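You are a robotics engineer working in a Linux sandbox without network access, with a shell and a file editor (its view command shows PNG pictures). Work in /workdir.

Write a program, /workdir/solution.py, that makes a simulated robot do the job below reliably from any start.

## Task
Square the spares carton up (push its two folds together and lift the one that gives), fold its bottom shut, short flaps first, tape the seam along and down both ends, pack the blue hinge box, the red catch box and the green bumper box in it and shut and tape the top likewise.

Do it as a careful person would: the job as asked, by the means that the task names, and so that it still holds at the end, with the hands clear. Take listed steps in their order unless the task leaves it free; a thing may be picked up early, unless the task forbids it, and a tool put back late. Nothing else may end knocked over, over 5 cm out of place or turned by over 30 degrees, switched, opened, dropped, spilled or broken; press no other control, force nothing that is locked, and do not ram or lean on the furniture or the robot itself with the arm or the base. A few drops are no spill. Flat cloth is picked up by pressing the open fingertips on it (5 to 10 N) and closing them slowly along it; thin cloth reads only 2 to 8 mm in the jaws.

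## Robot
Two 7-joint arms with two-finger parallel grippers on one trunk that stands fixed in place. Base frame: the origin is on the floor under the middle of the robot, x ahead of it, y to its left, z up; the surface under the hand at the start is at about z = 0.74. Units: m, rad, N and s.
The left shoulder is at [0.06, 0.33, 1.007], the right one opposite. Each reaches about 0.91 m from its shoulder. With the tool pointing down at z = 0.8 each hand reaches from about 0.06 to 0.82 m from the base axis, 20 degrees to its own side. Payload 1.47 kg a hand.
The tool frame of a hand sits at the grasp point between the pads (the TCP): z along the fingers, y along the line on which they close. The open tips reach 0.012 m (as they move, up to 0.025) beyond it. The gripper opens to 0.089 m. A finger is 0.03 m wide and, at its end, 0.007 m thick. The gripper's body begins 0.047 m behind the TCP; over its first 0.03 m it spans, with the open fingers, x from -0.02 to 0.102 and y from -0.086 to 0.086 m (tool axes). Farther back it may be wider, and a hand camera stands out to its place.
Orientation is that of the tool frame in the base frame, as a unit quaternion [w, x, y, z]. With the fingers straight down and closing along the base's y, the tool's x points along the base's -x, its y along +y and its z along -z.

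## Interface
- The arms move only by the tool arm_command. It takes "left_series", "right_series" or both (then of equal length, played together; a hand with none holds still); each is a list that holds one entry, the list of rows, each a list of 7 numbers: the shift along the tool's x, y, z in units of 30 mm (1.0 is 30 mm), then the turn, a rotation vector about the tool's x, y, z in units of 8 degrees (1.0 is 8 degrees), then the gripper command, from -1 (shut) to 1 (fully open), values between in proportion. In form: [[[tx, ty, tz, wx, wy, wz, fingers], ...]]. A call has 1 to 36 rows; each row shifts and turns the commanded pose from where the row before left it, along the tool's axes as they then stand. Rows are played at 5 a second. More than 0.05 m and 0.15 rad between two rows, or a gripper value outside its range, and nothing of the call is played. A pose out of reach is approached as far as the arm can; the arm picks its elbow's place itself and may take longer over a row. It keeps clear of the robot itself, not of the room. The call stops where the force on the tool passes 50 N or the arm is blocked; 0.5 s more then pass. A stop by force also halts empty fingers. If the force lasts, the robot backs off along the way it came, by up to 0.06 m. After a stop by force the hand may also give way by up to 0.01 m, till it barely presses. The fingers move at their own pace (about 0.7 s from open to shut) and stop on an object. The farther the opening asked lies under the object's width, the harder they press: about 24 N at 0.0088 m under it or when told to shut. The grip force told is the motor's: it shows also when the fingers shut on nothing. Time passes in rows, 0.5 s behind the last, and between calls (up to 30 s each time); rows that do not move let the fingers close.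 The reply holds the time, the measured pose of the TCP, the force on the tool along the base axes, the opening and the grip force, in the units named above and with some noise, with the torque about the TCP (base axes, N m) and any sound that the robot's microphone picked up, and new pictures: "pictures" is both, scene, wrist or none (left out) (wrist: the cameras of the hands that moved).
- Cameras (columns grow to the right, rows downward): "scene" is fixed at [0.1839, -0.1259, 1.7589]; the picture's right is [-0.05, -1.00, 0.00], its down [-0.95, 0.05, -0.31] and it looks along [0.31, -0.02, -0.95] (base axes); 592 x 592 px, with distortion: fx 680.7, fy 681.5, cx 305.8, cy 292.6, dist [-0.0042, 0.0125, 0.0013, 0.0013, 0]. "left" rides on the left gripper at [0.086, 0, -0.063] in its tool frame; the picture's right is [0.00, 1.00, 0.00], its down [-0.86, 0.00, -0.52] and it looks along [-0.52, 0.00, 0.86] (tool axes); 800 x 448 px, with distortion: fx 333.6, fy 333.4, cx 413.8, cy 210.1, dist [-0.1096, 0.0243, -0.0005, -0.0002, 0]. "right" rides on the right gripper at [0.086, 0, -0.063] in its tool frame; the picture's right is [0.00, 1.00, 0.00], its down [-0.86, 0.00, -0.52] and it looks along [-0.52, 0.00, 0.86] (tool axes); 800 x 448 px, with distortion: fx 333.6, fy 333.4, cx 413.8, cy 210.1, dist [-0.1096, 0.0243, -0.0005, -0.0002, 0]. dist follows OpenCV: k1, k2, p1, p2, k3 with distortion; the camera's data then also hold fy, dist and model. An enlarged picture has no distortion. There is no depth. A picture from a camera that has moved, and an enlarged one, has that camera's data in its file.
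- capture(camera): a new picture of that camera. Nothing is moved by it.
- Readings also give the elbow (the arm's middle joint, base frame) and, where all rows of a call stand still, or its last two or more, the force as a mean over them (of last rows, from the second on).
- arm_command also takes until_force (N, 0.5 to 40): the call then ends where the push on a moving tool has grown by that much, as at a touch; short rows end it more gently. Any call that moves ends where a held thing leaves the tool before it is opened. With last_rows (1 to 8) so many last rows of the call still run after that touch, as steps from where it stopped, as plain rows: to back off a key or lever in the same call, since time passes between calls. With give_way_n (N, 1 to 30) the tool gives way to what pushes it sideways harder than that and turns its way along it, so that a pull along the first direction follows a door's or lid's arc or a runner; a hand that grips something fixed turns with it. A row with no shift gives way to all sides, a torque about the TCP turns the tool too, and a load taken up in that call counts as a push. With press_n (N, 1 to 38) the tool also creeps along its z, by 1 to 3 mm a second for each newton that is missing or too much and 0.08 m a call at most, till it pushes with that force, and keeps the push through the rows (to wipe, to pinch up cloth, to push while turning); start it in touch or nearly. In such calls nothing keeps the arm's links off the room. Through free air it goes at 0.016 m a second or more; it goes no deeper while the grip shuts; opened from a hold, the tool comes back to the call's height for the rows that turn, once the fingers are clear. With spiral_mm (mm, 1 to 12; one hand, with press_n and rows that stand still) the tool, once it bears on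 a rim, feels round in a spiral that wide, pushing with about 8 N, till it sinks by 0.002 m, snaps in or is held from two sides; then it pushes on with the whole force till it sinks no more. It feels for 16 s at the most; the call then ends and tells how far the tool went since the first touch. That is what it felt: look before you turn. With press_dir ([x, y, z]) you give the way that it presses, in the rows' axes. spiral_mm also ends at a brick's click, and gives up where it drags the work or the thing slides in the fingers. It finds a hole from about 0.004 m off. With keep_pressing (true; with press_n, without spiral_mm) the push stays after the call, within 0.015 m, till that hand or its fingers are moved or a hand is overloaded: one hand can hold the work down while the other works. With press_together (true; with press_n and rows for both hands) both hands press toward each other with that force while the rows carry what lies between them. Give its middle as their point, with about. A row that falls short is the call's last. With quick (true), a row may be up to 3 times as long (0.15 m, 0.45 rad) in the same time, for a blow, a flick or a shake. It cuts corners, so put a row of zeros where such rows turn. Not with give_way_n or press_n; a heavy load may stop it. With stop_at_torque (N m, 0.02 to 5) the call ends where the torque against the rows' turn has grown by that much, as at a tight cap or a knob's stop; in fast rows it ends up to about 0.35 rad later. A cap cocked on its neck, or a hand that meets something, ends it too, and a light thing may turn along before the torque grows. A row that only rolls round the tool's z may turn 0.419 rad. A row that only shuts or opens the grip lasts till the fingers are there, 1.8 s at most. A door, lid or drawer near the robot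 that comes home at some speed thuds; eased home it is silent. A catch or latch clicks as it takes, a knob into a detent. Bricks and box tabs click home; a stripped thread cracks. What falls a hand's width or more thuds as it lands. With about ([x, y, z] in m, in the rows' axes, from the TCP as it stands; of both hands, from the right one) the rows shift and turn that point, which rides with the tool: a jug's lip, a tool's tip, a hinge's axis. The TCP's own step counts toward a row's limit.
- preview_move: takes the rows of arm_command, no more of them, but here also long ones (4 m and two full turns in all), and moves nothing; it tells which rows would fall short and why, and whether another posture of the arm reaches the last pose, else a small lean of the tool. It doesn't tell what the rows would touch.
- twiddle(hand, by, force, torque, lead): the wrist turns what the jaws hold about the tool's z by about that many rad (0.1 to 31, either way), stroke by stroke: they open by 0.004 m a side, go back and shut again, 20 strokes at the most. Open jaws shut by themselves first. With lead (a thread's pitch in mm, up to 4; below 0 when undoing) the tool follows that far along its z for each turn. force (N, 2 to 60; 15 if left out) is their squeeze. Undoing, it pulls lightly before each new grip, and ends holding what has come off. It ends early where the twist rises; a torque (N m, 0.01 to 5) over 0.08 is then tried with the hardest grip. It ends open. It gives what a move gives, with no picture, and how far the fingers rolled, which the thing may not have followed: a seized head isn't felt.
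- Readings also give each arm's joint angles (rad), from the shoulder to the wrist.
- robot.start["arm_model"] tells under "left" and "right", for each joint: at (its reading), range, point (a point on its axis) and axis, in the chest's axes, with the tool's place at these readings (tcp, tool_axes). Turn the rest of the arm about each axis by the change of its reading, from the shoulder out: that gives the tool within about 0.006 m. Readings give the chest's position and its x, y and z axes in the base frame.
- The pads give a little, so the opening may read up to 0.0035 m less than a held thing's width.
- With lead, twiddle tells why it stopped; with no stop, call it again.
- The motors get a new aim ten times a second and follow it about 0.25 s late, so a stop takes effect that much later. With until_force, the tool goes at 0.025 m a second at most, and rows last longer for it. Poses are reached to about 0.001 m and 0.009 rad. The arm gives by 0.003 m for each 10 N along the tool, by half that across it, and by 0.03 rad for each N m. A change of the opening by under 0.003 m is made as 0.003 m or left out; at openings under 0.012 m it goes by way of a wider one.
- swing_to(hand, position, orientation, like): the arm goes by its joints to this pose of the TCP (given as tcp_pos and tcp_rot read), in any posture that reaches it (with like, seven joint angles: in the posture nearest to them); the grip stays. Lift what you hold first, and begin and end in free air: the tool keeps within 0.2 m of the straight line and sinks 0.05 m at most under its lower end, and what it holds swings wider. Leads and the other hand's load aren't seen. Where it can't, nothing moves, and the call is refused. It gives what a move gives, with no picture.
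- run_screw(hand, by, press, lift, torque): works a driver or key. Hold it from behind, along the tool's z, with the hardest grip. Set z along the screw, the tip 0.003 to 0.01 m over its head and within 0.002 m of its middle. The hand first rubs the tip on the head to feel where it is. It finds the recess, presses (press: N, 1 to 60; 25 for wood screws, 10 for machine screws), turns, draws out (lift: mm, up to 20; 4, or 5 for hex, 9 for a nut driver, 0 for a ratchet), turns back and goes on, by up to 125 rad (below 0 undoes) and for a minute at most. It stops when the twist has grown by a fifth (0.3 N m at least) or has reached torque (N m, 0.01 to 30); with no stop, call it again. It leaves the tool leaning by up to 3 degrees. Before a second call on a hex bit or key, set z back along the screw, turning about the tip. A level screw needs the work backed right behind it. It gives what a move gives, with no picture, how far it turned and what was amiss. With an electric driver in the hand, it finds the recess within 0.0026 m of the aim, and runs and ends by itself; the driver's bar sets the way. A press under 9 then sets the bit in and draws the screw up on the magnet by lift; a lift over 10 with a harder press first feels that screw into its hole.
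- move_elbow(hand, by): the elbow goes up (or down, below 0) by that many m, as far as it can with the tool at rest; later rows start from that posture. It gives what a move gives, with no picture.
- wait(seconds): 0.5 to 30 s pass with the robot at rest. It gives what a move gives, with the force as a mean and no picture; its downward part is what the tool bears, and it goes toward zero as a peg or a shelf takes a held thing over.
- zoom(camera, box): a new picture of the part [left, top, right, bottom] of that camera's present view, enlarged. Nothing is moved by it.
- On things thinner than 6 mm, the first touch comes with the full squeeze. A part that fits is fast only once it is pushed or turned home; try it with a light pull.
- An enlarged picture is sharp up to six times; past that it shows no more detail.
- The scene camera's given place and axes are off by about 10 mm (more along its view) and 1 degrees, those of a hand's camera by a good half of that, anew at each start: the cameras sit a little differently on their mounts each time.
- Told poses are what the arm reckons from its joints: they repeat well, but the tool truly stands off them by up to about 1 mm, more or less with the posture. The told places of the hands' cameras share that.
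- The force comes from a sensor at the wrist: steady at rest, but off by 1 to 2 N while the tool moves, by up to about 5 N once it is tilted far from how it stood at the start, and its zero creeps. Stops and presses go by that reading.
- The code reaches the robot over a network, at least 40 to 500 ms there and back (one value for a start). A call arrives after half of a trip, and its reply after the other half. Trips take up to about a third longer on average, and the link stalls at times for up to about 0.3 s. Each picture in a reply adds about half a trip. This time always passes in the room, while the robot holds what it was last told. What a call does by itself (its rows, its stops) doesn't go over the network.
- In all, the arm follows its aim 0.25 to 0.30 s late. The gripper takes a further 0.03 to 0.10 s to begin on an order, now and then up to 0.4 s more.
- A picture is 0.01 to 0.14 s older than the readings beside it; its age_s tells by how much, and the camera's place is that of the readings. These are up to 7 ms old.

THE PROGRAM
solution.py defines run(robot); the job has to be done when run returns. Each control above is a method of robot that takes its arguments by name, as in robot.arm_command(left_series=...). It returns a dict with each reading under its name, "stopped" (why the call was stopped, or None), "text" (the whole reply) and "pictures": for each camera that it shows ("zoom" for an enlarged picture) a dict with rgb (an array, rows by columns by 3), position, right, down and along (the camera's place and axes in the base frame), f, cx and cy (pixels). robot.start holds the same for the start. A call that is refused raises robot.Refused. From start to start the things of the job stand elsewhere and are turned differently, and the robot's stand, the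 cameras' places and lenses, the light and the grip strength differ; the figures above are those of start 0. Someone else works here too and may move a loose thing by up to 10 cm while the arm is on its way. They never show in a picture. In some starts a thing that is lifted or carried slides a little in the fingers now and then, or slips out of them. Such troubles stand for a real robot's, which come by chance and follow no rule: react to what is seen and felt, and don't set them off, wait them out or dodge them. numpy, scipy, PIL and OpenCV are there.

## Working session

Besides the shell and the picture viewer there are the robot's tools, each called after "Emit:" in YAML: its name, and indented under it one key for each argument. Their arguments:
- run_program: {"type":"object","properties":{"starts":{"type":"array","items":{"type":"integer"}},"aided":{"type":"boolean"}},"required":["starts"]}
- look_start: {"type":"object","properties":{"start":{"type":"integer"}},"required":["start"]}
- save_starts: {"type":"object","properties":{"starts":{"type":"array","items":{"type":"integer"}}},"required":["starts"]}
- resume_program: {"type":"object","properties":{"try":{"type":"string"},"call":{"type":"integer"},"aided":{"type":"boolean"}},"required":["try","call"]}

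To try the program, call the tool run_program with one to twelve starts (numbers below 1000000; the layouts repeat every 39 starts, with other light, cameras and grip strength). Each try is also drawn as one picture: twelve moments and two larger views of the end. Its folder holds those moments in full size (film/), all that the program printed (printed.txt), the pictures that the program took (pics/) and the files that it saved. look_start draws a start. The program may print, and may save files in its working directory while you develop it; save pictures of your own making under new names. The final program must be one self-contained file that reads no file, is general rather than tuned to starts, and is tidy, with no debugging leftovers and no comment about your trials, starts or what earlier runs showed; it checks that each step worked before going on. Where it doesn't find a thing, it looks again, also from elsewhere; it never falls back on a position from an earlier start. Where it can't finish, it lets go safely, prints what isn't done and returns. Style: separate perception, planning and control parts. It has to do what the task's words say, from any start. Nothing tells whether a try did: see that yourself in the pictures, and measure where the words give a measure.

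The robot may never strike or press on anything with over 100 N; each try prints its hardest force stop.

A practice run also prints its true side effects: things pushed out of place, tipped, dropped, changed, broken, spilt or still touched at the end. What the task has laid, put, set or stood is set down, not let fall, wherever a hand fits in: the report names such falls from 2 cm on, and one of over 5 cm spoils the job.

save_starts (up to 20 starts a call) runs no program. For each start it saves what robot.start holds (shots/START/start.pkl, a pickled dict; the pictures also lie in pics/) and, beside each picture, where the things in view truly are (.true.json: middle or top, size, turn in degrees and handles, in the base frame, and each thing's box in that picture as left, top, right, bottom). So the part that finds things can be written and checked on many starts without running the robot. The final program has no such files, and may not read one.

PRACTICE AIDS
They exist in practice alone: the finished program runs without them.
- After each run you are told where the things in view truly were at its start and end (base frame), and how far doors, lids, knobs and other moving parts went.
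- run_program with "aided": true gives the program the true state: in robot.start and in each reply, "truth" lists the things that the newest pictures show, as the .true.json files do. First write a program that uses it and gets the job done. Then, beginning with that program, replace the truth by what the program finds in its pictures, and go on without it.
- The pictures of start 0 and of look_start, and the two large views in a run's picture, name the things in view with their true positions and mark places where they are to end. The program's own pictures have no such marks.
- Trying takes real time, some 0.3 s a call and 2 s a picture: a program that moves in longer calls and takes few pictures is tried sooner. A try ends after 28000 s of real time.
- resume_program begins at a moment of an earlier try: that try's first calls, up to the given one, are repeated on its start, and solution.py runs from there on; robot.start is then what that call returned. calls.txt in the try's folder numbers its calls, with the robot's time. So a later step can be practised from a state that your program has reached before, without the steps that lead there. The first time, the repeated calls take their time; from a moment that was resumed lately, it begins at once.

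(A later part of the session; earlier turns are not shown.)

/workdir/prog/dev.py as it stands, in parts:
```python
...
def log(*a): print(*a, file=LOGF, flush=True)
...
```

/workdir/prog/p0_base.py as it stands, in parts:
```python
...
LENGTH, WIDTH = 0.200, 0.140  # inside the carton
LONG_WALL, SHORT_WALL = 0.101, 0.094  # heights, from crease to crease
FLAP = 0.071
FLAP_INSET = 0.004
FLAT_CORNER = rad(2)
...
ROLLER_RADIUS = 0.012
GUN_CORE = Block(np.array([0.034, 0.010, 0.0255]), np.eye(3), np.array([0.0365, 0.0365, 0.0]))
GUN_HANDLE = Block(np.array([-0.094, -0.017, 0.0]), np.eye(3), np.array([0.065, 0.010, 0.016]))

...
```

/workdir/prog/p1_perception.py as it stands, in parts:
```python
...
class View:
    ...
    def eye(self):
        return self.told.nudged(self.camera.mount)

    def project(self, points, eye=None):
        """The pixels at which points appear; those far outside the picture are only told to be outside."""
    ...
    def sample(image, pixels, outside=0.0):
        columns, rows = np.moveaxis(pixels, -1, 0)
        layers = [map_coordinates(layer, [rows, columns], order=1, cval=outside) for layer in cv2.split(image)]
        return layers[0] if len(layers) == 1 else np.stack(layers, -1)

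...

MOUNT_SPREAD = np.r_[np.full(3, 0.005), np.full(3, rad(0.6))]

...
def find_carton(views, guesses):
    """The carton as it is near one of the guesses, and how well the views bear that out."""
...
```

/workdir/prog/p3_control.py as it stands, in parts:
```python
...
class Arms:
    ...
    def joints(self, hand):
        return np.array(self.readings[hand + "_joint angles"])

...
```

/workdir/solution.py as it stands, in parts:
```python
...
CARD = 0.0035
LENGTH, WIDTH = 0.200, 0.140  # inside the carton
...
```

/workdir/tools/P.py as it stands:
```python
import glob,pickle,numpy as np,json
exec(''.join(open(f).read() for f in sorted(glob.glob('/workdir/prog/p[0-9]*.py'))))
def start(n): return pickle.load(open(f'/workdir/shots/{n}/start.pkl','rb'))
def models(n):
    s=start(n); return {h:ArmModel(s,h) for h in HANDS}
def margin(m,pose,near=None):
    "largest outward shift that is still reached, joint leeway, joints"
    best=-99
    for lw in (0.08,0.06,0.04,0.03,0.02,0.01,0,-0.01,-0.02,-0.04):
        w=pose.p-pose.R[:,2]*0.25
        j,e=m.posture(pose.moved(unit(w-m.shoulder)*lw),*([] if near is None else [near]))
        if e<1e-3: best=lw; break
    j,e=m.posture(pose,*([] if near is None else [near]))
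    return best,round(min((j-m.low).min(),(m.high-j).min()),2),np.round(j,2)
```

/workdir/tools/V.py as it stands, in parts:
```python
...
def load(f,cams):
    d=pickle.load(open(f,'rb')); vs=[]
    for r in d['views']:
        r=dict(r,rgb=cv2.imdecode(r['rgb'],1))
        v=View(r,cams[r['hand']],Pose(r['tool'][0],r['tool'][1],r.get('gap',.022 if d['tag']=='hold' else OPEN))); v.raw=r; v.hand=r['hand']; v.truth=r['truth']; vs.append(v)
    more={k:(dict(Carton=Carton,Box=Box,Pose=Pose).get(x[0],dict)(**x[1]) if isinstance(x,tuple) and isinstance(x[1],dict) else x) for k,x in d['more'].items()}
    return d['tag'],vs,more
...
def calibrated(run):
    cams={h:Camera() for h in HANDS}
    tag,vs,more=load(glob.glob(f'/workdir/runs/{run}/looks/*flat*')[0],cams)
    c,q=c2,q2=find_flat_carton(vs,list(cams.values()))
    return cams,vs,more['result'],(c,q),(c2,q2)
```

View /workdir/out/m.png

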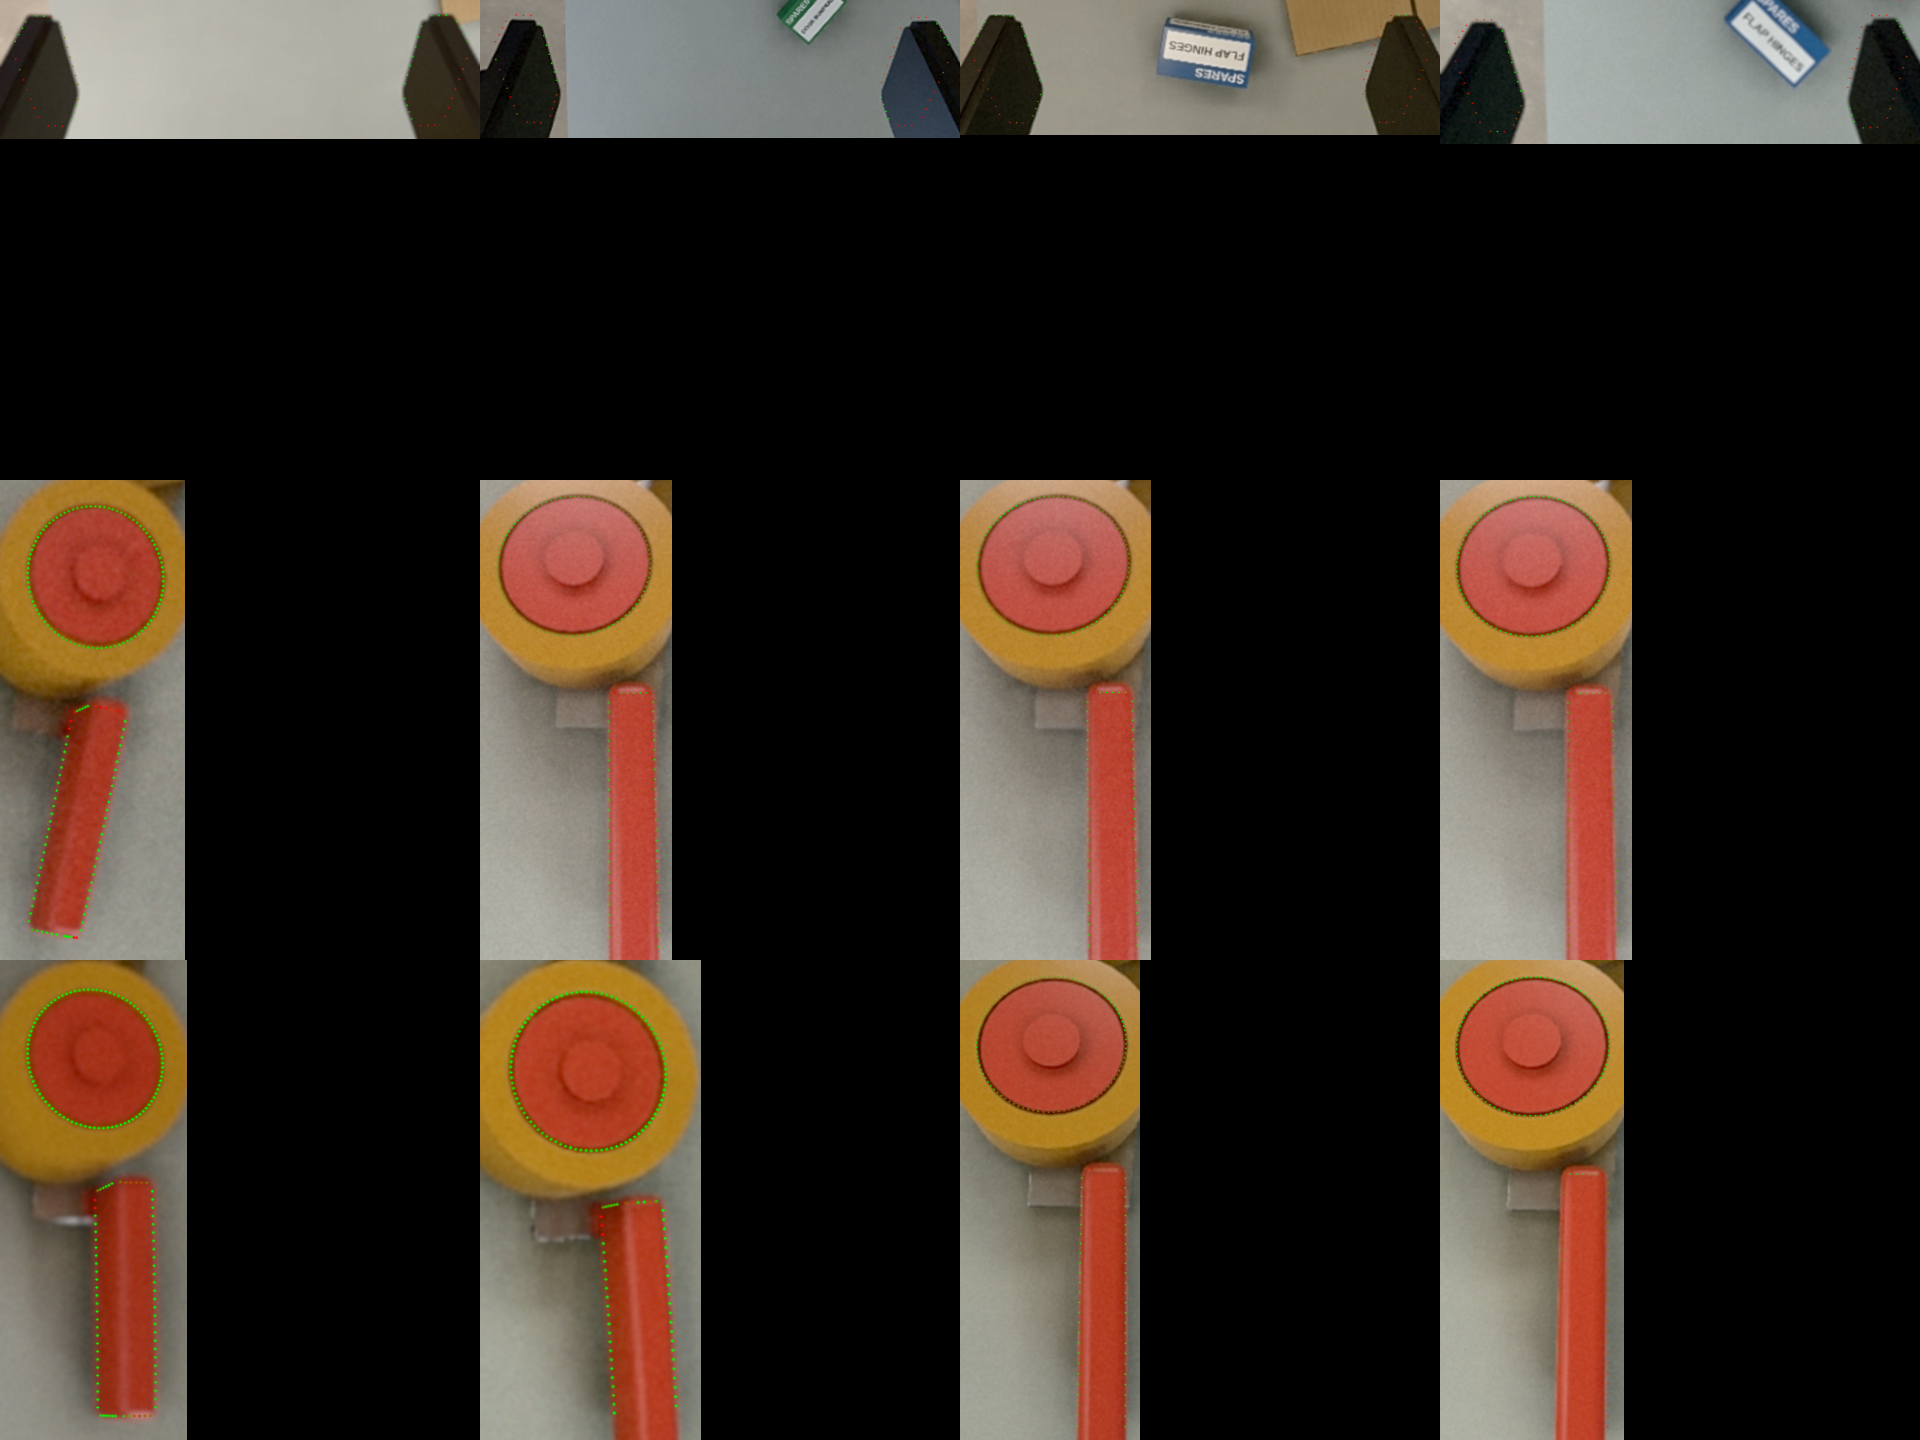

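```bash
cd /workdir; python3 - <<'E'
f='prog/p0_base.py'; s=open(f).read()
s=s.replace("FLAP_INSET = 0.004","FLAP_INSET = 0.003").replace("0.101, 0.094  #","0.101, 0.0935  #")
s=s.replace("np.array([0.034, 0.010, 0.0255]), np.eye(3), np.array([0.0365, 0.0365, 0.0])","np.array([0.0363, 0.010, 0.0264]), np.eye(3), np.array([0.0373, 0.0373, 0.0])")
s=s.replace("np.array([-0.094, -0.017, 0.0]), np.eye(3), np.array([0.065, 0.010, 0.016])","np.array([-0.0885, -0.017, 0.0]), np.eye(3), np.array([0.063, 0.0107, 0.0114])")
open(f,'w').write(s)
f='prog/p1_perception.py'; s=open(f).read()
s=s.replace("MOUNT_SPREAD = np.r_[np.full(3, 0.005), np.full(3, rad(0.6))]","MOUNT_SPREAD = np.array([0.008, 0.008, 0.02, 0.014, 0.014, 0.014])")
open(f,'w').write(s)
E
python3 - <<'E'
import re,numpy as np
L=open('/workdir/runs/052_start3/log.txt').read().split('\n')
J={int(l.split()[0]):[np.array(eval(x)) for x in re.findall(r'\([^)]*\)',l)] for l in open('/workdir/runs/052_start3/joints.txt')}
marks=[(int(l.split('@')[1]),l.split()[1]) for l in L if l.startswith('-- ')]
marks=[m for i,m in enumerate(marks) if i+1==len(marks) or marks[i+1][0]!=m[0]]
for (a,n),(b,_) in zip(marks,marks[1:]+[(999,'')]):
    K=[k for k in J if a<k<=b]
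    if not K: continue
    o=f'{a:3d} {n[:14]:14s}'
    for i in (0,2):
        Q=np.array([J[k][i] for k in K]); E=np.array([J[k][i+1] for k in K])
        o+=' |'+' '.join('%5.1f:%4.1f'%(Q[:,j].min(),Q[:,j].max()) for j in (0,2,4,5,6))+' e%.2f'%E[:,2].min()
    print(o)
E
python3 -c "
exec(open('/workdir/tools/P.py').read())
m=models(0)['left']; print(m.low,m.high)"; grep -c . runs/052_start3/log.txt; grep -E "swing|reach|REFUSED" runs/052_start3/log.txt runs/052_start2/log.txt | cut -c1-260
```

```text
  0 survey         |  0.1: 0.3   0.2: 0.3  -0.2: 0.1   0.8: 1.3   0.4: 2.5 e1.27 |  0.0: 0.9  -0.2:-0.0  -0.1: 0.2   0.8: 1.4  -2.5: 1.6 e1.28
 12 pick_box       | -0.1: 0.0   0.2: 0.2  -0.2: 0.2   0.3: 0.8  -1.7: 0.4 e1.28 |  0.1: 0.1  -0.0:-0.0   0.2: 0.2   1.0: 1.0   1.6: 1.6 e1.30
 28 pick_box       |  0.0: 0.2  -0.1: 0.2  -0.5:-0.3   0.0: 0.7   0.3: 0.7 e1.11 |  0.1: 0.1  -0.0:-0.0   0.2: 0.2   1.0: 1.0   1.6: 1.6 e1.30
 44 slide_flat_car |  0.0: 0.5  -0.0: 0.2  -0.3: 0.1   0.1: 1.3   0.5: 1.7 e1.25 | -0.6: 0.1  -0.0: 0.8  -0.1: 0.9  -0.1: 1.4  -0.0: 1.6 e1.23
 56 lift_fold      |  0.3: 0.4   0.0: 0.1   0.1: 0.1   0.7: 1.4   1.5: 1.7 e1.21 | -0.8:-0.5   0.6: 0.9  -0.1: 0.7   0.3: 1.5   1.3: 1.7 e1.27
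104 bend_past_squa | -0.1: 0.3   0.0: 0.1   0.1: 0.8   1.1: 1.6   0.9: 1.6 e1.18 | -0.8:-0.3   0.7: 1.0  -0.2: 0.9   0.3: 1.7  -0.3: 1.4 e1.24
123 carry          | -0.2: 0.6   0.0: 0.3   0.1: 1.6   1.1: 2.0  -0.8: 1.9 e1.10 | -0.1: 0.2  -0.6:-0.0   0.1: 2.7   0.7: 1.7  -1.2: 1.8 e1.24
136 fold_short_fla |  0.5: 0.6   0.0: 0.1   0.1: 0.3   1.1: 1.6   1.4: 1.9 e1.23 |  0.0: 0.1  -0.2: 0.0   0.1: 0.5   0.6: 1.7   1.0: 2.2 e1.24
145 fold_long_flap |  0.5: 0.7   0.3: 0.5  -1.2:-0.4   0.2: 0.5   2.3: 2.9 e1.29 | -0.1: 0.1  -0.1: 0.1   0.1: 0.4   1.6: 2.1  -1.0: 1.0 e1.20
161 pick_gun       |  0.5: 0.5   0.4: 0.4  -1.2:-1.2   0.2: 0.2   2.9: 2.9 e1.29 | -0.2:-0.1  -0.4:-0.3   0.5: 2.1   0.4: 2.4  -2.3: 0.1 e1.22
171 lay_tape       |  0.5: 0.5   0.4: 0.4  -1.2:-1.2   0.2: 0.2   2.9: 2.9 e1.29 | -0.2: 0.3  -0.7:-0.1   0.5: 0.8   1.8: 2.4  -0.6: 1.0 e1.20
203 put_gun_back   |  0.3: 0.5   0.3: 0.5  -1.2: 0.1   0.2: 1.6   2.0: 2.9 e1.28 | -0.1: 0.2  -0.5:-0.3   0.1: 2.1   0.4: 1.7  -2.3: 1.0 e1.22
213 carry          | -0.6: 0.2   0.4: 0.7   0.1: 1.9   0.9: 1.9  -1.1: 1.7 e1.11 | -0.1: 0.5  -0.7:-0.3   0.3: 2.4   0.9: 1.6  -1.1: 1.7 e1.24
225 carry          | -0.7:-0.2   0.4: 0.8   0.0: 1.6   0.6: 1.7  -0.5: 1.9 e1.14 |  0.2: 0.5  -0.6:-0.4   0.2: 2.2   0.6: 1.7  -0.6: 1.6 e1.22
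238 carry          | -0.5: 0.2   0.5: 0.7   0.0: 0.7   1.0: 1.6   1.2: 2.0 e1.09 | -0.2: 0.4  -0.7:-0.2   0.1: 1.5   1.0: 1.5   0.6: 1.6 e1.24
251 splay_long_fla |  0.2: 0.4   0.5: 0.7  -0.5: 0.0   0.3: 1.4   2.0: 2.3 e1.28 |  0.2: 0.2  -0.3:-0.1   0.1: 0.3   1.3: 1.5  -1.0: 1.0 e1.25
261 pick_box       | -0.1: 0.7   0.1: 0.6  -0.9: 0.0   0.3: 1.4   0.2: 2.0 e1.18 |  0.2: 0.2  -0.3:-0.3   0.1: 0.1   1.5: 1.5   0.9: 1.0 e1.30
283 pick_box       | -0.1: 0.4   0.2: 0.8  -0.3: 0.1   0.6: 1.4   0.2: 2.0 e1.17 |  0.2: 0.2  -0.3:-0.3   0.1: 0.1   1.5: 1.5   0.9: 0.9 e1.30
305 spread_boxes   |  0.3: 0.5   0.3: 0.7  -0.6: 0.1   0.8: 1.4   0.5: 2.0 e1.18 |  0.2: 0.2  -0.3:-0.3   0.1: 0.1   1.5: 1.5   0.9: 0.9 e1.30
315 pick_box       | -0.3: 0.6   0.2: 0.5  -0.5: 0.1   0.7: 1.4  -1.4: 1.9 e1.19 |  0.2: 0.2  -0.3:-0.3   0.1: 0.1   1.5: 1.5   0.9: 0.9 e1.30
338 fold_short_fla |  0.4: 0.5   0.2: 0.3   0.1: 0.2   0.9: 1.4   1.4: 1.9 e1.20 |  0.0: 0.3  -0.2: 0.0   0.1: 0.7   0.3: 1.5   0.9: 2.2 e1.25
347 fold_long_flap | -1.6: 0.6   0.5: 2.5  -0.7:-0.3  -0.2: 0.2   2.2: 2.6 e1.26 | -0.1: 0.1  -0.1: 0.1   0.1: 0.4   1.4: 2.0  -1.0: 0.9 e1.19
363 pick_gun       | -1.4:-1.4   2.3: 2.3  -0.4:-0.4  -0.2:-0.2   2.3: 2.3 e1.26 | -0.3:-0.1  -0.3:-0.2   0.4: 2.1   0.4: 2.2  -2.3: 0.0 e1.22
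377 lay_tape       | -1.4:-1.4   2.3: 2.3  -0.4:-0.4  -0.2:-0.2   2.3: 2.3 e1.26 | -0.3: 0.2  -0.6: 0.0   0.4: 0.7   1.7: 2.2  -0.8: 0.9 e1.21
408 put_gun_back   | -1.8:-1.0   2.0: 2.3  -0.5: 0.5  -0.2: 1.5   1.7: 2.3 e1.26 | -0.1: 0.1  -0.4:-0.2   0.1: 2.1   0.4: 1.5  -2.4: 0.9 e1.22
[-3.05433 -2.02458 -3.05433 -0.05236 -3.05433 -1.65806 -3.05433] [3.05433 2.05949 3.05433 3.15905 3.05433 3.10669 3.05433]
452
runs/052_start3/log.txt:[1] 5s swing_to |l F(-0.1,0.3,0.1) lq(0.14,-0.17,0.18,1.98,-0.18,0.83,0.41) el(0.06,0.32,1.30)
runs/052_start3/log.txt:[3] 10s swing_to |r F(0.9,1.3,0.0) rq(0.05,-0.26,-0.05,2.08,-0.02,0.78,0.01) el(0.04,-0.33,1.30)
runs/052_start2/log.txt:[1] 4s swing_to |l F(-0.8,0.2,0.9) lq(0.07,-0.18,0.24,1.99,-0.17,0.81,0.41) el(0.06,0.32,1.30)
runs/052_start2/log.txt:[3] 8s swing_to |r F(-0.1,0.1,0.6) rq(0.02,-0.26,-0.02,2.08,-0.01,0.78,0.01) el(0.04,-0.33,1.30)
runs/052_start2/log.txt:[130] 195s x7 |l F(-0.7,0.7,0.6) e(-0,1,26) |r F(-0.1,-0.4,0.4) e(0,-0,36) !! right hand out of reach, : row 5 (row 5: the arm would meet the robot's body; short by 0.01 m and 0.0 rad) rq(1.18,-2.01,-2.27,2.71,-3.06,0.46,2.59) el(0.00,-
runs/052_start2/log.txt:FAILED Failure('the left and right hand stopped short (reach)') in run>stand_bottom_up>carry>move
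```

```bash
cd /workdir; ls runs/044_start1/looks runs/048_start1/looks | tr '\n' ' '; cat > /tmp/d.py <<'E'
exec(open('/workdir/tools/V.py').read())
ims=[]
def rect(v,c):
    # unrolled: end wall, top, end wall
    rows=[]
    S=np.arange(-.17,.17,.001); Wd=np.arange(-.075,.075,.001); e=LENGTH/2+CARD
    P=np.array([[c.top+c.along*np.clip(s,-e,e)+c.across*w-Z*max(abs(s)-e,0) for s in S] for w in Wd])
    px=v.project(P).astype('f4'); im=cv2.remap(v.raw['rgb'][...,::-1].copy(),px[...,0],px[...,1],cv2.INTER_LINEAR)
    a=v.sample(v.image,px); sat=np.clip(-a[...,1]*150,0,255).astype('u1')
    return np.hstack([im,cv2.applyColorMap(sat,cv2.COLORMAP_JET)])
for cal,fs in (('052_start3',['052_start3/looks/0213*','052_start3/looks/0418*']),('039_start1',['044_start1/looks/0212*','048_start1/looks/04[12]*carton*'])):
    cams,*_=calibrated(cal)
    for f in fs:
        for g in glob.glob('/workdir/runs/'+f):
            tag,vs,more=load(g,cams); c,q=find_carton(vs,[more['guess']]); ims.append(np.hstack([rect(v,c) for v in vs]))
cv2.imwrite('/workdir/out/m.png',np.vstack(ims))
E
python3 /tmp/d.py
```

```text
runs/044_start1/looks: 0161_carton_0.pkl 0164_gun_1.pkl 0170_hold_2.pkl 0202_hold_3.pkl 0212_carton_4.pkl 0224_carton_5.pkl 0237_carton_6.pkl 0251_carton_7.pkl  runs/048_start1/looks: 0261_carton_0.pkl 0265_box_1.pkl 0283_carton_2.pkl 0287_box_3.pkl 0305_carton_4.pkl 0315_carton_5.pkl 0319_box_6.pkl 0338_carton_7.pkl 0348_carton_8.pkl 0370_carton_9.pkl 0373_gun_10.pkl 0379_hold_11.pkl 0410_hold_12.pkl 0420_carton_13.pkl 
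```

View /workdir/out/m.png

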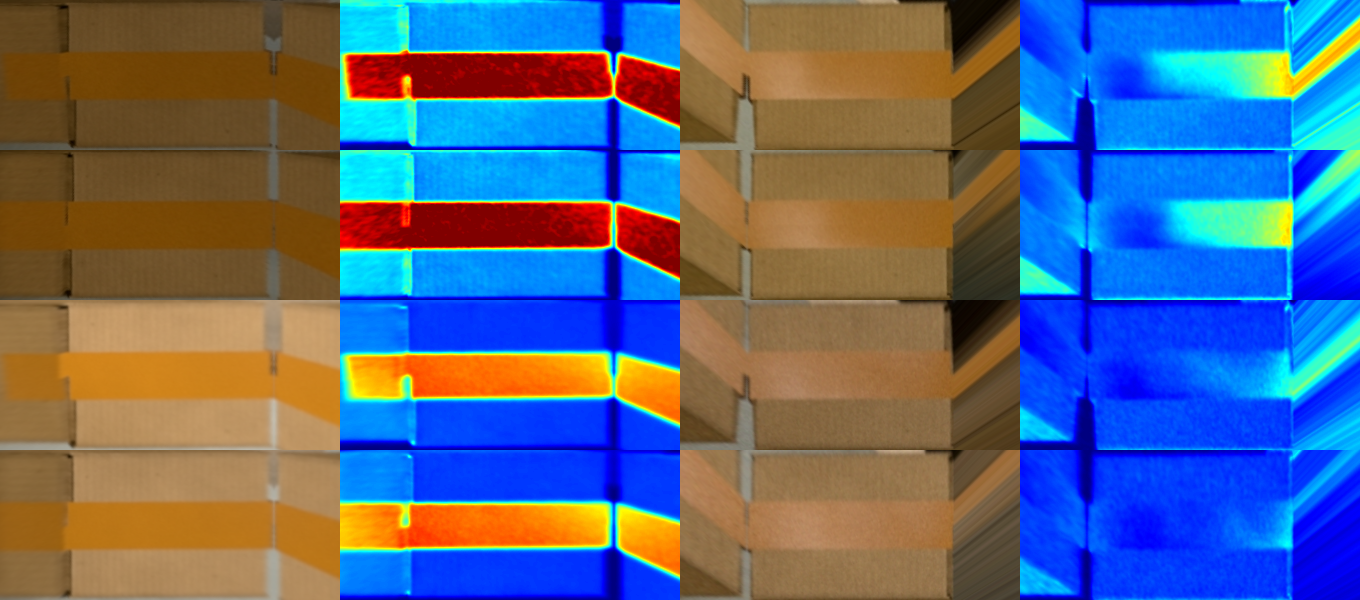

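```bash
cd /workdir; awk '/-- lift_fold/,/-- fold_short/' runs/052_start3/log.txt | cut -c1-150 | sed -e 's/ r([^)]*)//g' | head -100
```

```text
-- lift_fold @56
[57] 99s x12 |l F(-0.2,0.1,0.6) |r F(-0.7,0.0,-0.5)
[58] 101s x5 |l F(-0.3,0.2,0.5) |r F(-0.5,-0.0,-0.5)
[59] 102s x2 |l F(-0.2,0.1,0.4) |r F(-0.6,-0.2,-0.4)
[60] 103s x2 |l F(-0.2,0.0,0.7) |r F(-0.7,-0.2,-0.3)
[61] 104s x2 |l F(-0.3,-0.1,2.8) |r F(-1.3,-0.5,2.4)
[62] 105s x2 |l F(-1.8,0.6,3.2) |r F(2.0,-0.7,4.6) e(1,0,1)
[63] 106s x3 |l F(-1.9,0.4,3.4) |r F(-1.2,-0.3,-0.2)
[64] 108s x3 |l F(-8.1,-1.4,4.1) e(-5,0,1) |r F(8.8,-0.8,5.6) e(5,1,2)
[65] 109s x3 |l F(-16.0,-0.8,4.2) e(-13,1,1) |r F(16.9,-0.1,2.1) e(9,1,-0)
[66] 110s x2 |l F(-23.1,-0.7,4.0) e(-21,1,2) |r F(25.0,0.6,2.7) e(13,0,-0)
[67] 111s x2 |l F(-28.9,-0.7,4.1) e(-27,1,2) |r F(30.8,-0.2,4.0) e(16,1,-0)
[68] 112s x2 |l F(-31.0,-0.5,4.1) e(-29,1,2) |r F(30.7,0.9,1.1) e(16,1,-1)
[69] 113s x2 |l F(-31.0,-0.4,4.1) e(-29,1,2) |r F(31.3,-0.1,3.9) e(16,1,-0)
[70] 114s x2 |l F(-31.0,-0.4,4.3) e(-29,1,2) |r F(30.7,0.8,1.5) e(16,1,-1)
[71] 115s x2 |l F(-31.1,-0.5,4.1) e(-29,1,2) |r F(31.3,-0.2,4.1) e(16,1,-1)
[72] 116s x2 |l F(-31.1,-0.6,4.2) e(-29,1,2) |r F(30.8,0.7,1.5) e(16,1,-2)
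[73] 117s x2 |l F(-31.2,-0.7,4.2) e(-29,1,2) |r F(30.8,1.0,1.5) e(16,1,-1) g50.8
[74] 118s x2 |l F(-31.1,-0.5,4.1) e(-29,1,2) |r F(31.1,-0.1,3.6) e(16,1,-0) g50.8
[75] 119s x2 |l F(-31.2,-0.5,4.1) e(-29,1,2) |r F(31.1,-0.1,3.7) e(16,1,-1) g50.8
[76] 120s x2 |l F(-31.1,-0.8,4.2) e(-29,1,2) |r F(30.8,0.9,1.2) e(16,1,-2) g50.8
[77] 122s x2 |l F(-31.1,-0.6,4.1) e(-29,1,2) |r F(30.7,0.9,1.3) e(16,1,-1) g50.8
[78] 122s x2 |l F(-31.2,-0.5,4.1) e(-29,1,2) |r F(31.3,-0.1,3.6) e(16,1,-0) g50.8
[79] 124s x2 |l F(-31.0,-0.6,4.2) e(-29,1,2) |r F(31.4,-0.2,3.8) e(16,1,-1) g50.8
[80] 125s x2 |l F(-31.3,-0.6,4.0) e(-29,1,2) |r F(30.7,0.8,1.3) e(16,1,-2) g50.8
[81] 126s x2 |l F(-31.2,-0.7,4.1) e(-29,1,2) |r F(30.9,0.7,1.3) e(16,1,-1)
[82] 127s x2 |l F(-31.1,-0.6,4.1) e(-29,1,2) |r F(31.4,-0.2,3.8) e(16,1,-0) g50.8
[83] 128s x2 |l F(-31.3,-0.6,4.1) e(-29,1,2) |r F(31.3,-0.1,3.8) e(16,1,-1)
[84] 129s x2 |l F(-31.2,-0.7,4.1) e(-29,1,2) |r F(30.7,0.9,1.3) e(16,1,-2)
[85] 130s x2 |l F(-31.3,-0.8,4.1) e(-29,1,2) |r F(30.7,0.8,1.2) e(16,1,-1) g50.8
[86] 131s x2 |l F(-31.4,-0.5,4.2) e(-29,1,2) |r F(31.4,-0.2,3.8) e(16,1,-0) g50.8
[87] 132s x2 |l F(-31.4,-0.5,4.1) e(-29,1,2) |r F(31.2,-0.1,3.7) e(16,1,-1)
[88] 133s x2 |l F(-31.1,-0.6,4.1) e(-29,1,2) |r F(31.0,0.8,1.4) e(16,1,-2) g50.8
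[89] 134s x2 |l F(-31.0,-0.6,4.0) e(-29,1,2) |r F(30.9,0.7,1.3) e(16,1,-1)
[90] 135s x2 |l F(-31.2,-0.5,4.0) e(-29,1,2) |r F(31.4,-0.2,3.8) e(16,1,-1) g50.8
[91] 136s x2 |l F(-31.2,-0.5,4.0) e(-29,1,2) |r F(31.0,0.9,1.7) e(16,1,-1) g50.8
[92] 137s x2 |l F(-31.3,-0.9,4.3) e(-29,1,2) |r F(30.3,0.1,-0.1) e(16,0,-2) g50.8
[93] 138s x2 |l F(-29.0,-0.3,4.1) e(-27,1,2) |r F(27.5,0.2,1.2) e(14,1,-2)
[94] 139s x2 |l F(-24.4,-0.7,4.0) e(-22,1,1) |r F(21.5,0.5,1.6) e(10,1,-1)
[95] 140s x3 |l F(-15.6,0.3,3.3) e(-13,1,1) |r F(12.8,-0.2,0.8) e(7,0,-1)
[96] 142s x4 |l F(-8.7,0.5,3.0) e(-7,0,1) |r F(6.1,0.3,0.3) e(3,-0,-0)
[97] 144s x6 |l F(-5.6,0.4,3.3) e(-3,0,1) |r F(3.4,0.2,-0.1) e(3,0,-1)
[98] 147s x11 |l F(-5.7,0.6,3.1) e(-3,0,1) |r F(4.1,-1.8,6.4) e(2,1,2)
[99] 149s x9 |l F(-2.5,0.5,3.6) |r F(0.4,0.1,0.2) e(1,-0,-1)
[100] 150s x2 |l F(-0.1,0.6,3.5) e(1,0,1) |r F(-0.9,-0.0,-0.6)
[101] 152s x6 |l F(-0.2,0.2,0.0) |r F(-0.5,-0.1,-0.6)
[102] 155s x12 |l F(-0.1,0.1,0.6) |r F(-0.6,-0.2,-0.2)
  >> carton lying (0.5324,-0.0436) h-113.0 a24.7 (0,0,0,0,0,0,0,0)
-- bend_past_square @104
[105] 159s x12 |l F(-0.6,-0.1,1.6) |r F(-0.8,0.2,-0.6)
[106] 162s x12 |l F(-0.4,-0.1,1.6) |r F(-0.9,-0.1,-0.8)
[107] 163s x2 |l F(-0.8,0.0,2.1) |r F(-0.4,-0.2,-0.8)
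[108] 164s x2 |l F(-3.2,0.1,2.6) |r F(1.3,-0.1,-0.4)
[109] 166s x7 |l F(-9.6,-0.7,4.5) e(-7,0,2) |r F(11.9,-0.3,7.6) e(5,2,4) g67.2
[110] 169s x7 |l F(-4.9,0.2,6.9) e(-2,1,4) |r F(3.1,-0.7,1.5) e(0,1,2) g67.2
[111] 172s x7 |l F(-8.7,0.5,8.3) e(-6,3,6) |r F(13.5,-1.2,8.6) e(5,3,4) g72.0
[112] 174s x7 |l F(-2.2,-0.0,1.3) |r F(0.4,-0.8,-0.4) e(-1,-0,1) !! stopped in row 7 (right hand): the held thing left the tool
[113] 175s x1 |l F(-1.5,0.1,1.2) |r F(0.5,-0.3,-0.2)
[114] 176s x3 |r F(-1.2,-1.0,3.4) e(-1,0,2)
[115] 178s x6 |l F(-0.6,-0.2,1.7)
[116] 179s x5 |r F(-1.8,-0.1,3.2) e(-2,0,3)
[117] 181s x5 |r F(1.2,-1.6,5.9) e(-0,-0,2)
[118] 185s wait |r F(0.8,-1.4,5.8)
[119] 188s x15 |r F(-0.4,0.1,1.1)
[120] 190s x4 |l F(-0.6,0.1,1.9) |r F(-0.9,0.1,-0.9)
[121] 194s x14 |l F(-0.1,0.3,0.4) |r F(-0.4,-0.1,-0.4)
  >> carton lying (0.5324,-0.0446) h-113.0 a86.9 (0,0,0,0,0,0,0,0)
==== step 2 standing it bottom up @123
-- stand_bottom_up @123
-- carry bottom up (0.4400,-0.1800) h-127.0 a90.0 (0,0,0,0,0,0,0,0) -68 22 @123
[124] 200s x20 |l F(-1.0,-0.7,2.7) |r F(-2.4,-0.8,-1.2)
[125] 202s x7 |l F(-0.9,-0.7,2.8) |r F(-2.5,-0.6,-1.0)
[126] 203s x4 |l F(-1.0,-0.4,2.7) |r F(-1.6,-0.6,-1.2)
[127] 204s x2 |l F(-4.1,-0.8,2.5) e(-3,-0,-0) |r F(1.5,-0.0,-0.3) e(2,-0,-0)
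[128] 205s x2 |l F(-9.5,-0.7,2.7) e(-9,-0,-0) |r F(7.4,-0.9,1.5) e(5,1,-1)
[129] 206s x2 |l F(-11.1,-0.8,2.2) e(-10,0,0) |r F(8.1,-0.5,2.3) e(6,1,-1) g61.2
[130] 213s x32 |l F(-12.7,2.6,1.7) e(-10,2,1) g61.2 |r F(11.0,-3.7,-2.0) e(5,-0,-1)
[131] 215s x6 |l F(-2.5,0.2,1.1) e(-12,2,8) |r F(1.1,-1.1,-0.8) e(5,-0,7) !! stopped in row 5 (right hand): touch
[132] 216s x5 |l F(0.1,-0.2,1.6) |r F(-1.3,-0.7,-1.5)
[133] 218s x5 |l F(0.9,-0.4,1.8) e(1,0,0) |r F(-1.2,-0.5,-1.6)
[134] 222s x14 |l F(-0.2,-0.0,0.4) e(1,1,-0) |r F(-0.1,-0.2,-0.3)
  >> carton bottom up (0.4415,-0.1780) h-126.4 a89.0 (0,0,0,0,0,-0,0,0)
==== step 3 folding the bottom's short flaps @136
-- fold_short_flaps @136
```

```bash
cd /workdir; awk '/==== step 7/,/==== step 10/' runs/052_start3/log.txt | cut -c1-150 | sed -e 's/ r([^)]*)//g' | grep -vE "^\[[0-9]+\] [0-9]+s x[0-9]+( \|[lr] F\(-?[01]\.[0-9],-?[01]\.[0-9],-?[01]\.[0-9]\))+$"
```

```text
==== step 7 packing the boxes @251
-- pack @251
-- splay_long_flaps @251
[254] 475s x7 |l F(-0.7,5.5,1.1) e(-1,2,1) |r F(0.9,-6.4,-0.6) e(-1,-4,-1)
[255] 478s x14 |l F(-0.8,1.9,4.1) e(-1,0,2) |r F(1.0,-3.6,4.2) e(-1,-0,3)
[256] 484s wait |l F(-0.7,1.8,3.8) |r F(0.5,-3.4,3.6)
  >> carton upright (0.4499,-0.1830) h-129.1 a92.4 (-51,-0,-50,0,90,90,90,90)
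-- pack_box blue @261
-- pick_box blue Grasp(hand='left', turn=3.141592653589793, lean=0.15707963267948966) @261
  >> box blue (0.4650,0.3090) h-170.0
[268] 504s x3 |l F(0.2,0.3,0.5) g52.0
[269] 506s x4 |l F(0.1,-0.2,-1.4) g52.0
[270] 507s x4 |l F(0.2,0.2,-1.5) g52.0
[271] 511s x14 |l F(0.3,0.1,-1.4) e(1,-2,0) g52.0
[272] 512s x2 |l F(0.2,0.0,-1.4) g52.0
[273] 514s x7 |l F(0.1,-0.0,-1.5) g52.0
[274] 516s x5 |l F(0.3,-0.0,-1.3) g52.0
[275] 517s x5 |l F(0.4,0.1,-1.3) g52.0
[276] 518s x3 |l F(0.2,0.0,-1.3) g52.0
[277] 520s x3 |l F(0.4,0.0,-1.3) g52.0
[278] 521s x6 |l F(0.2,0.2,0.0) e(2,1,8) g52.0 !! stopped in row 5 (left hand): touch
  >> carton upright (0.4475,-0.1854) h-129.5 a92.6 (-51,-0,-50,0,90,90,90,90)
-- pack_box red @283
-- pick_box red Grasp(hand='left', turn=3.141592653589793, lean=0.15707963267948966) @283
  >> box red (0.7400,0.2730) h-170.0
[290] 545s x3 |l F(0.1,-0.2,2.6) g48.0
[291] 546s x4 |l F(0.2,-0.2,-0.7) g48.0
[292] 548s x4 |l F(0.0,0.1,-0.8) g48.0
[293] 552s x17 |l F(-0.2,-0.3,0.1) e(0,3,-0) g48.0
[294] 553s x2 |l F(-0.2,-0.3,0.1) g48.0
[295] 555s x7 |l F(-0.3,-0.3,0.0) g48.0
[296] 557s x5 |l F(-0.2,-0.2,0.0) g48.0
[297] 558s x5 |l F(-0.4,-0.2,0.2) e(-1,-0,0) g48.0
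[298] 560s x3 |l F(-0.5,-0.4,0.1) g48.0
[299] 561s x3 |l F(-0.1,-0.2,0.1) e(-2,1,-0) g48.0
[300] 562s x6 |l F(-0.2,-0.0,1.6) e(-3,0,9) g48.0 !! stopped in row 4 (left hand): touch
[302] 568s x18 |l F(-0.3,-0.4,1.0) e(2,0,0)
[303] 573s x17 |l F(0.0,-0.2,0.3) e(2,1,1) |r F(0.2,-0.7,-0.5)
  >> carton upright (0.4475,-0.1854) h-129.5 a92.6 (-51,-0,-50,0,90,90,90,90)
-- spread_boxes @305
   snap babf=90 frbf=90 baw=93 ribf=90 lebf=90 riw=87 lew=87 batf=-51 frtf=-50 ritf=-0 letf=0 blu(-0.056,0.001,0.025)y92t0 red(0.054,0.002,0.026)y88t0
  >> carton upright (0.4475,-0.1854) h-129.5 a92.6 (-51,-0,-50,0,90,90,90,90)
-- pack_box green @315
-- pick_box green Grasp(hand='left', turn=0.0, lean=0.15707963267948966) @315
  >> box green (0.6300,0.3090) h-80.0
[322] 609s x3 |l F(0.1,-0.2,0.6) g39.2
[323] 610s x4 |l F(-0.2,-0.0,0.0) g39.2
[324] 612s x5 |l F(-0.1,-0.2,0.3) g39.2
[325] 616s x14 |l F(-0.2,-0.1,0.0) e(1,-2,1) g39.2
[326] 617s x2 |l F(-0.0,-0.1,-0.2) g39.2
[327] 619s x7 |l F(-0.2,-0.0,0.0) g39.2
[328] 621s x5 |l F(-0.1,-0.1,0.1) e(-1,-2,-0) g39.2
[329] 622s x5 |l F(0.0,0.0,0.0) g39.2
[330] 624s x3 |l F(-0.0,-0.1,-0.1) e(-0,-2,0) g39.2
[331] 625s x3 |l F(-0.1,-0.1,0.2) e(-1,-2,0) g39.2
[332] 627s x6 |l F(-0.1,-0.3,0.4) e(-1,-2,5) g39.2 !! stopped in row 6 (left hand): touch
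[334] 632s x18 |l F(0.0,0.0,0.2) e(2,0,1)
[335] 633s x1 |l F(-0.0,0.2,0.4) e(2,1,0)
[336] 638s x17 |l F(0.0,-0.2,0.3) e(2,0,2) |r F(-0.5,-0.4,-0.5)
  >> carton upright (0.4475,-0.1854) h-129.5 a92.6 (-51,-0,-50,0,90,90,90,90)
==== step 8 folding the top's short flaps @338
-- fold_short_flaps @338
[341] 648s x24 |l F(1.3,0.3,3.7) e(4,-0,3) |r F(-5.1,-3.1,8.6) e(-5,1,6)
[342] 664s wait |r F(-5.2,-2.6,8.0)
  >> carton upright (0.4475,-0.1855) h-129.4 a92.4 (-51,84,-50,85,90,90,90,90)
==== step 9 folding the top's long flaps @347
-- fold_long_flaps @347
[350] 685s x32 |l F(-1.9,-3.8,5.1) e(-2,1,4) |r F(2.4,3.5,2.5) e(0,3,3)
[351] 688s x8 |l F(-2.2,-1.8,6.7) e(-2,3,5) |r F(1.4,1.7,4.3) e(0,1,3)
[352] 689s x2 |l F(-2.3,-1.5,6.4) |r F(3.1,0.3,6.9) e(-0,1,4)
[353] 690s x2 |l F(-2.2,-1.2,6.2) |r F(4.7,-0.7,12.3) e(-0,1,6)
[354] 694s x16 |l F(-2.2,-7.1,7.7) e(-1,-1,4) |r F(4.4,-0.4,12.0)
[355] 695s x2 |l F(-2.7,-6.9,11.3) e(-1,0,7) |r F(4.5,-0.1,11.8)
[356] 696s x2 |l F(-3.6,-7.5,13.9) e(-1,1,8) |r F(4.2,-0.1,11.8)
[357] 697s x2 |l F(-3.9,-9.2,16.6) e(-1,1,9) |r F(4.1,0.2,11.6)
[358] 699s x7 |l F(-2.9,-6.8,15.9) |r F(0.9,-0.7,-1.1)
[359] 700s x2 |l F(-2.0,-2.1,18.8) e(-1,5,12)
[360] 701s x2 |l F(-2.3,-0.3,19.6) e(-1,6,14)
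[361] 702s x3 |l F(-2.3,-0.5,19.7) |r F(1.0,-0.7,-0.8)
[362] 706s x17 |l F(-2.2,-0.2,19.5) |r F(-0.1,-0.2,-0.2)
  >> carton upright (0.4515,-0.1910) h-128.0 a91.3 (89,90,53,90,90,90,90,90)
==== step 10 taping the top @363
```

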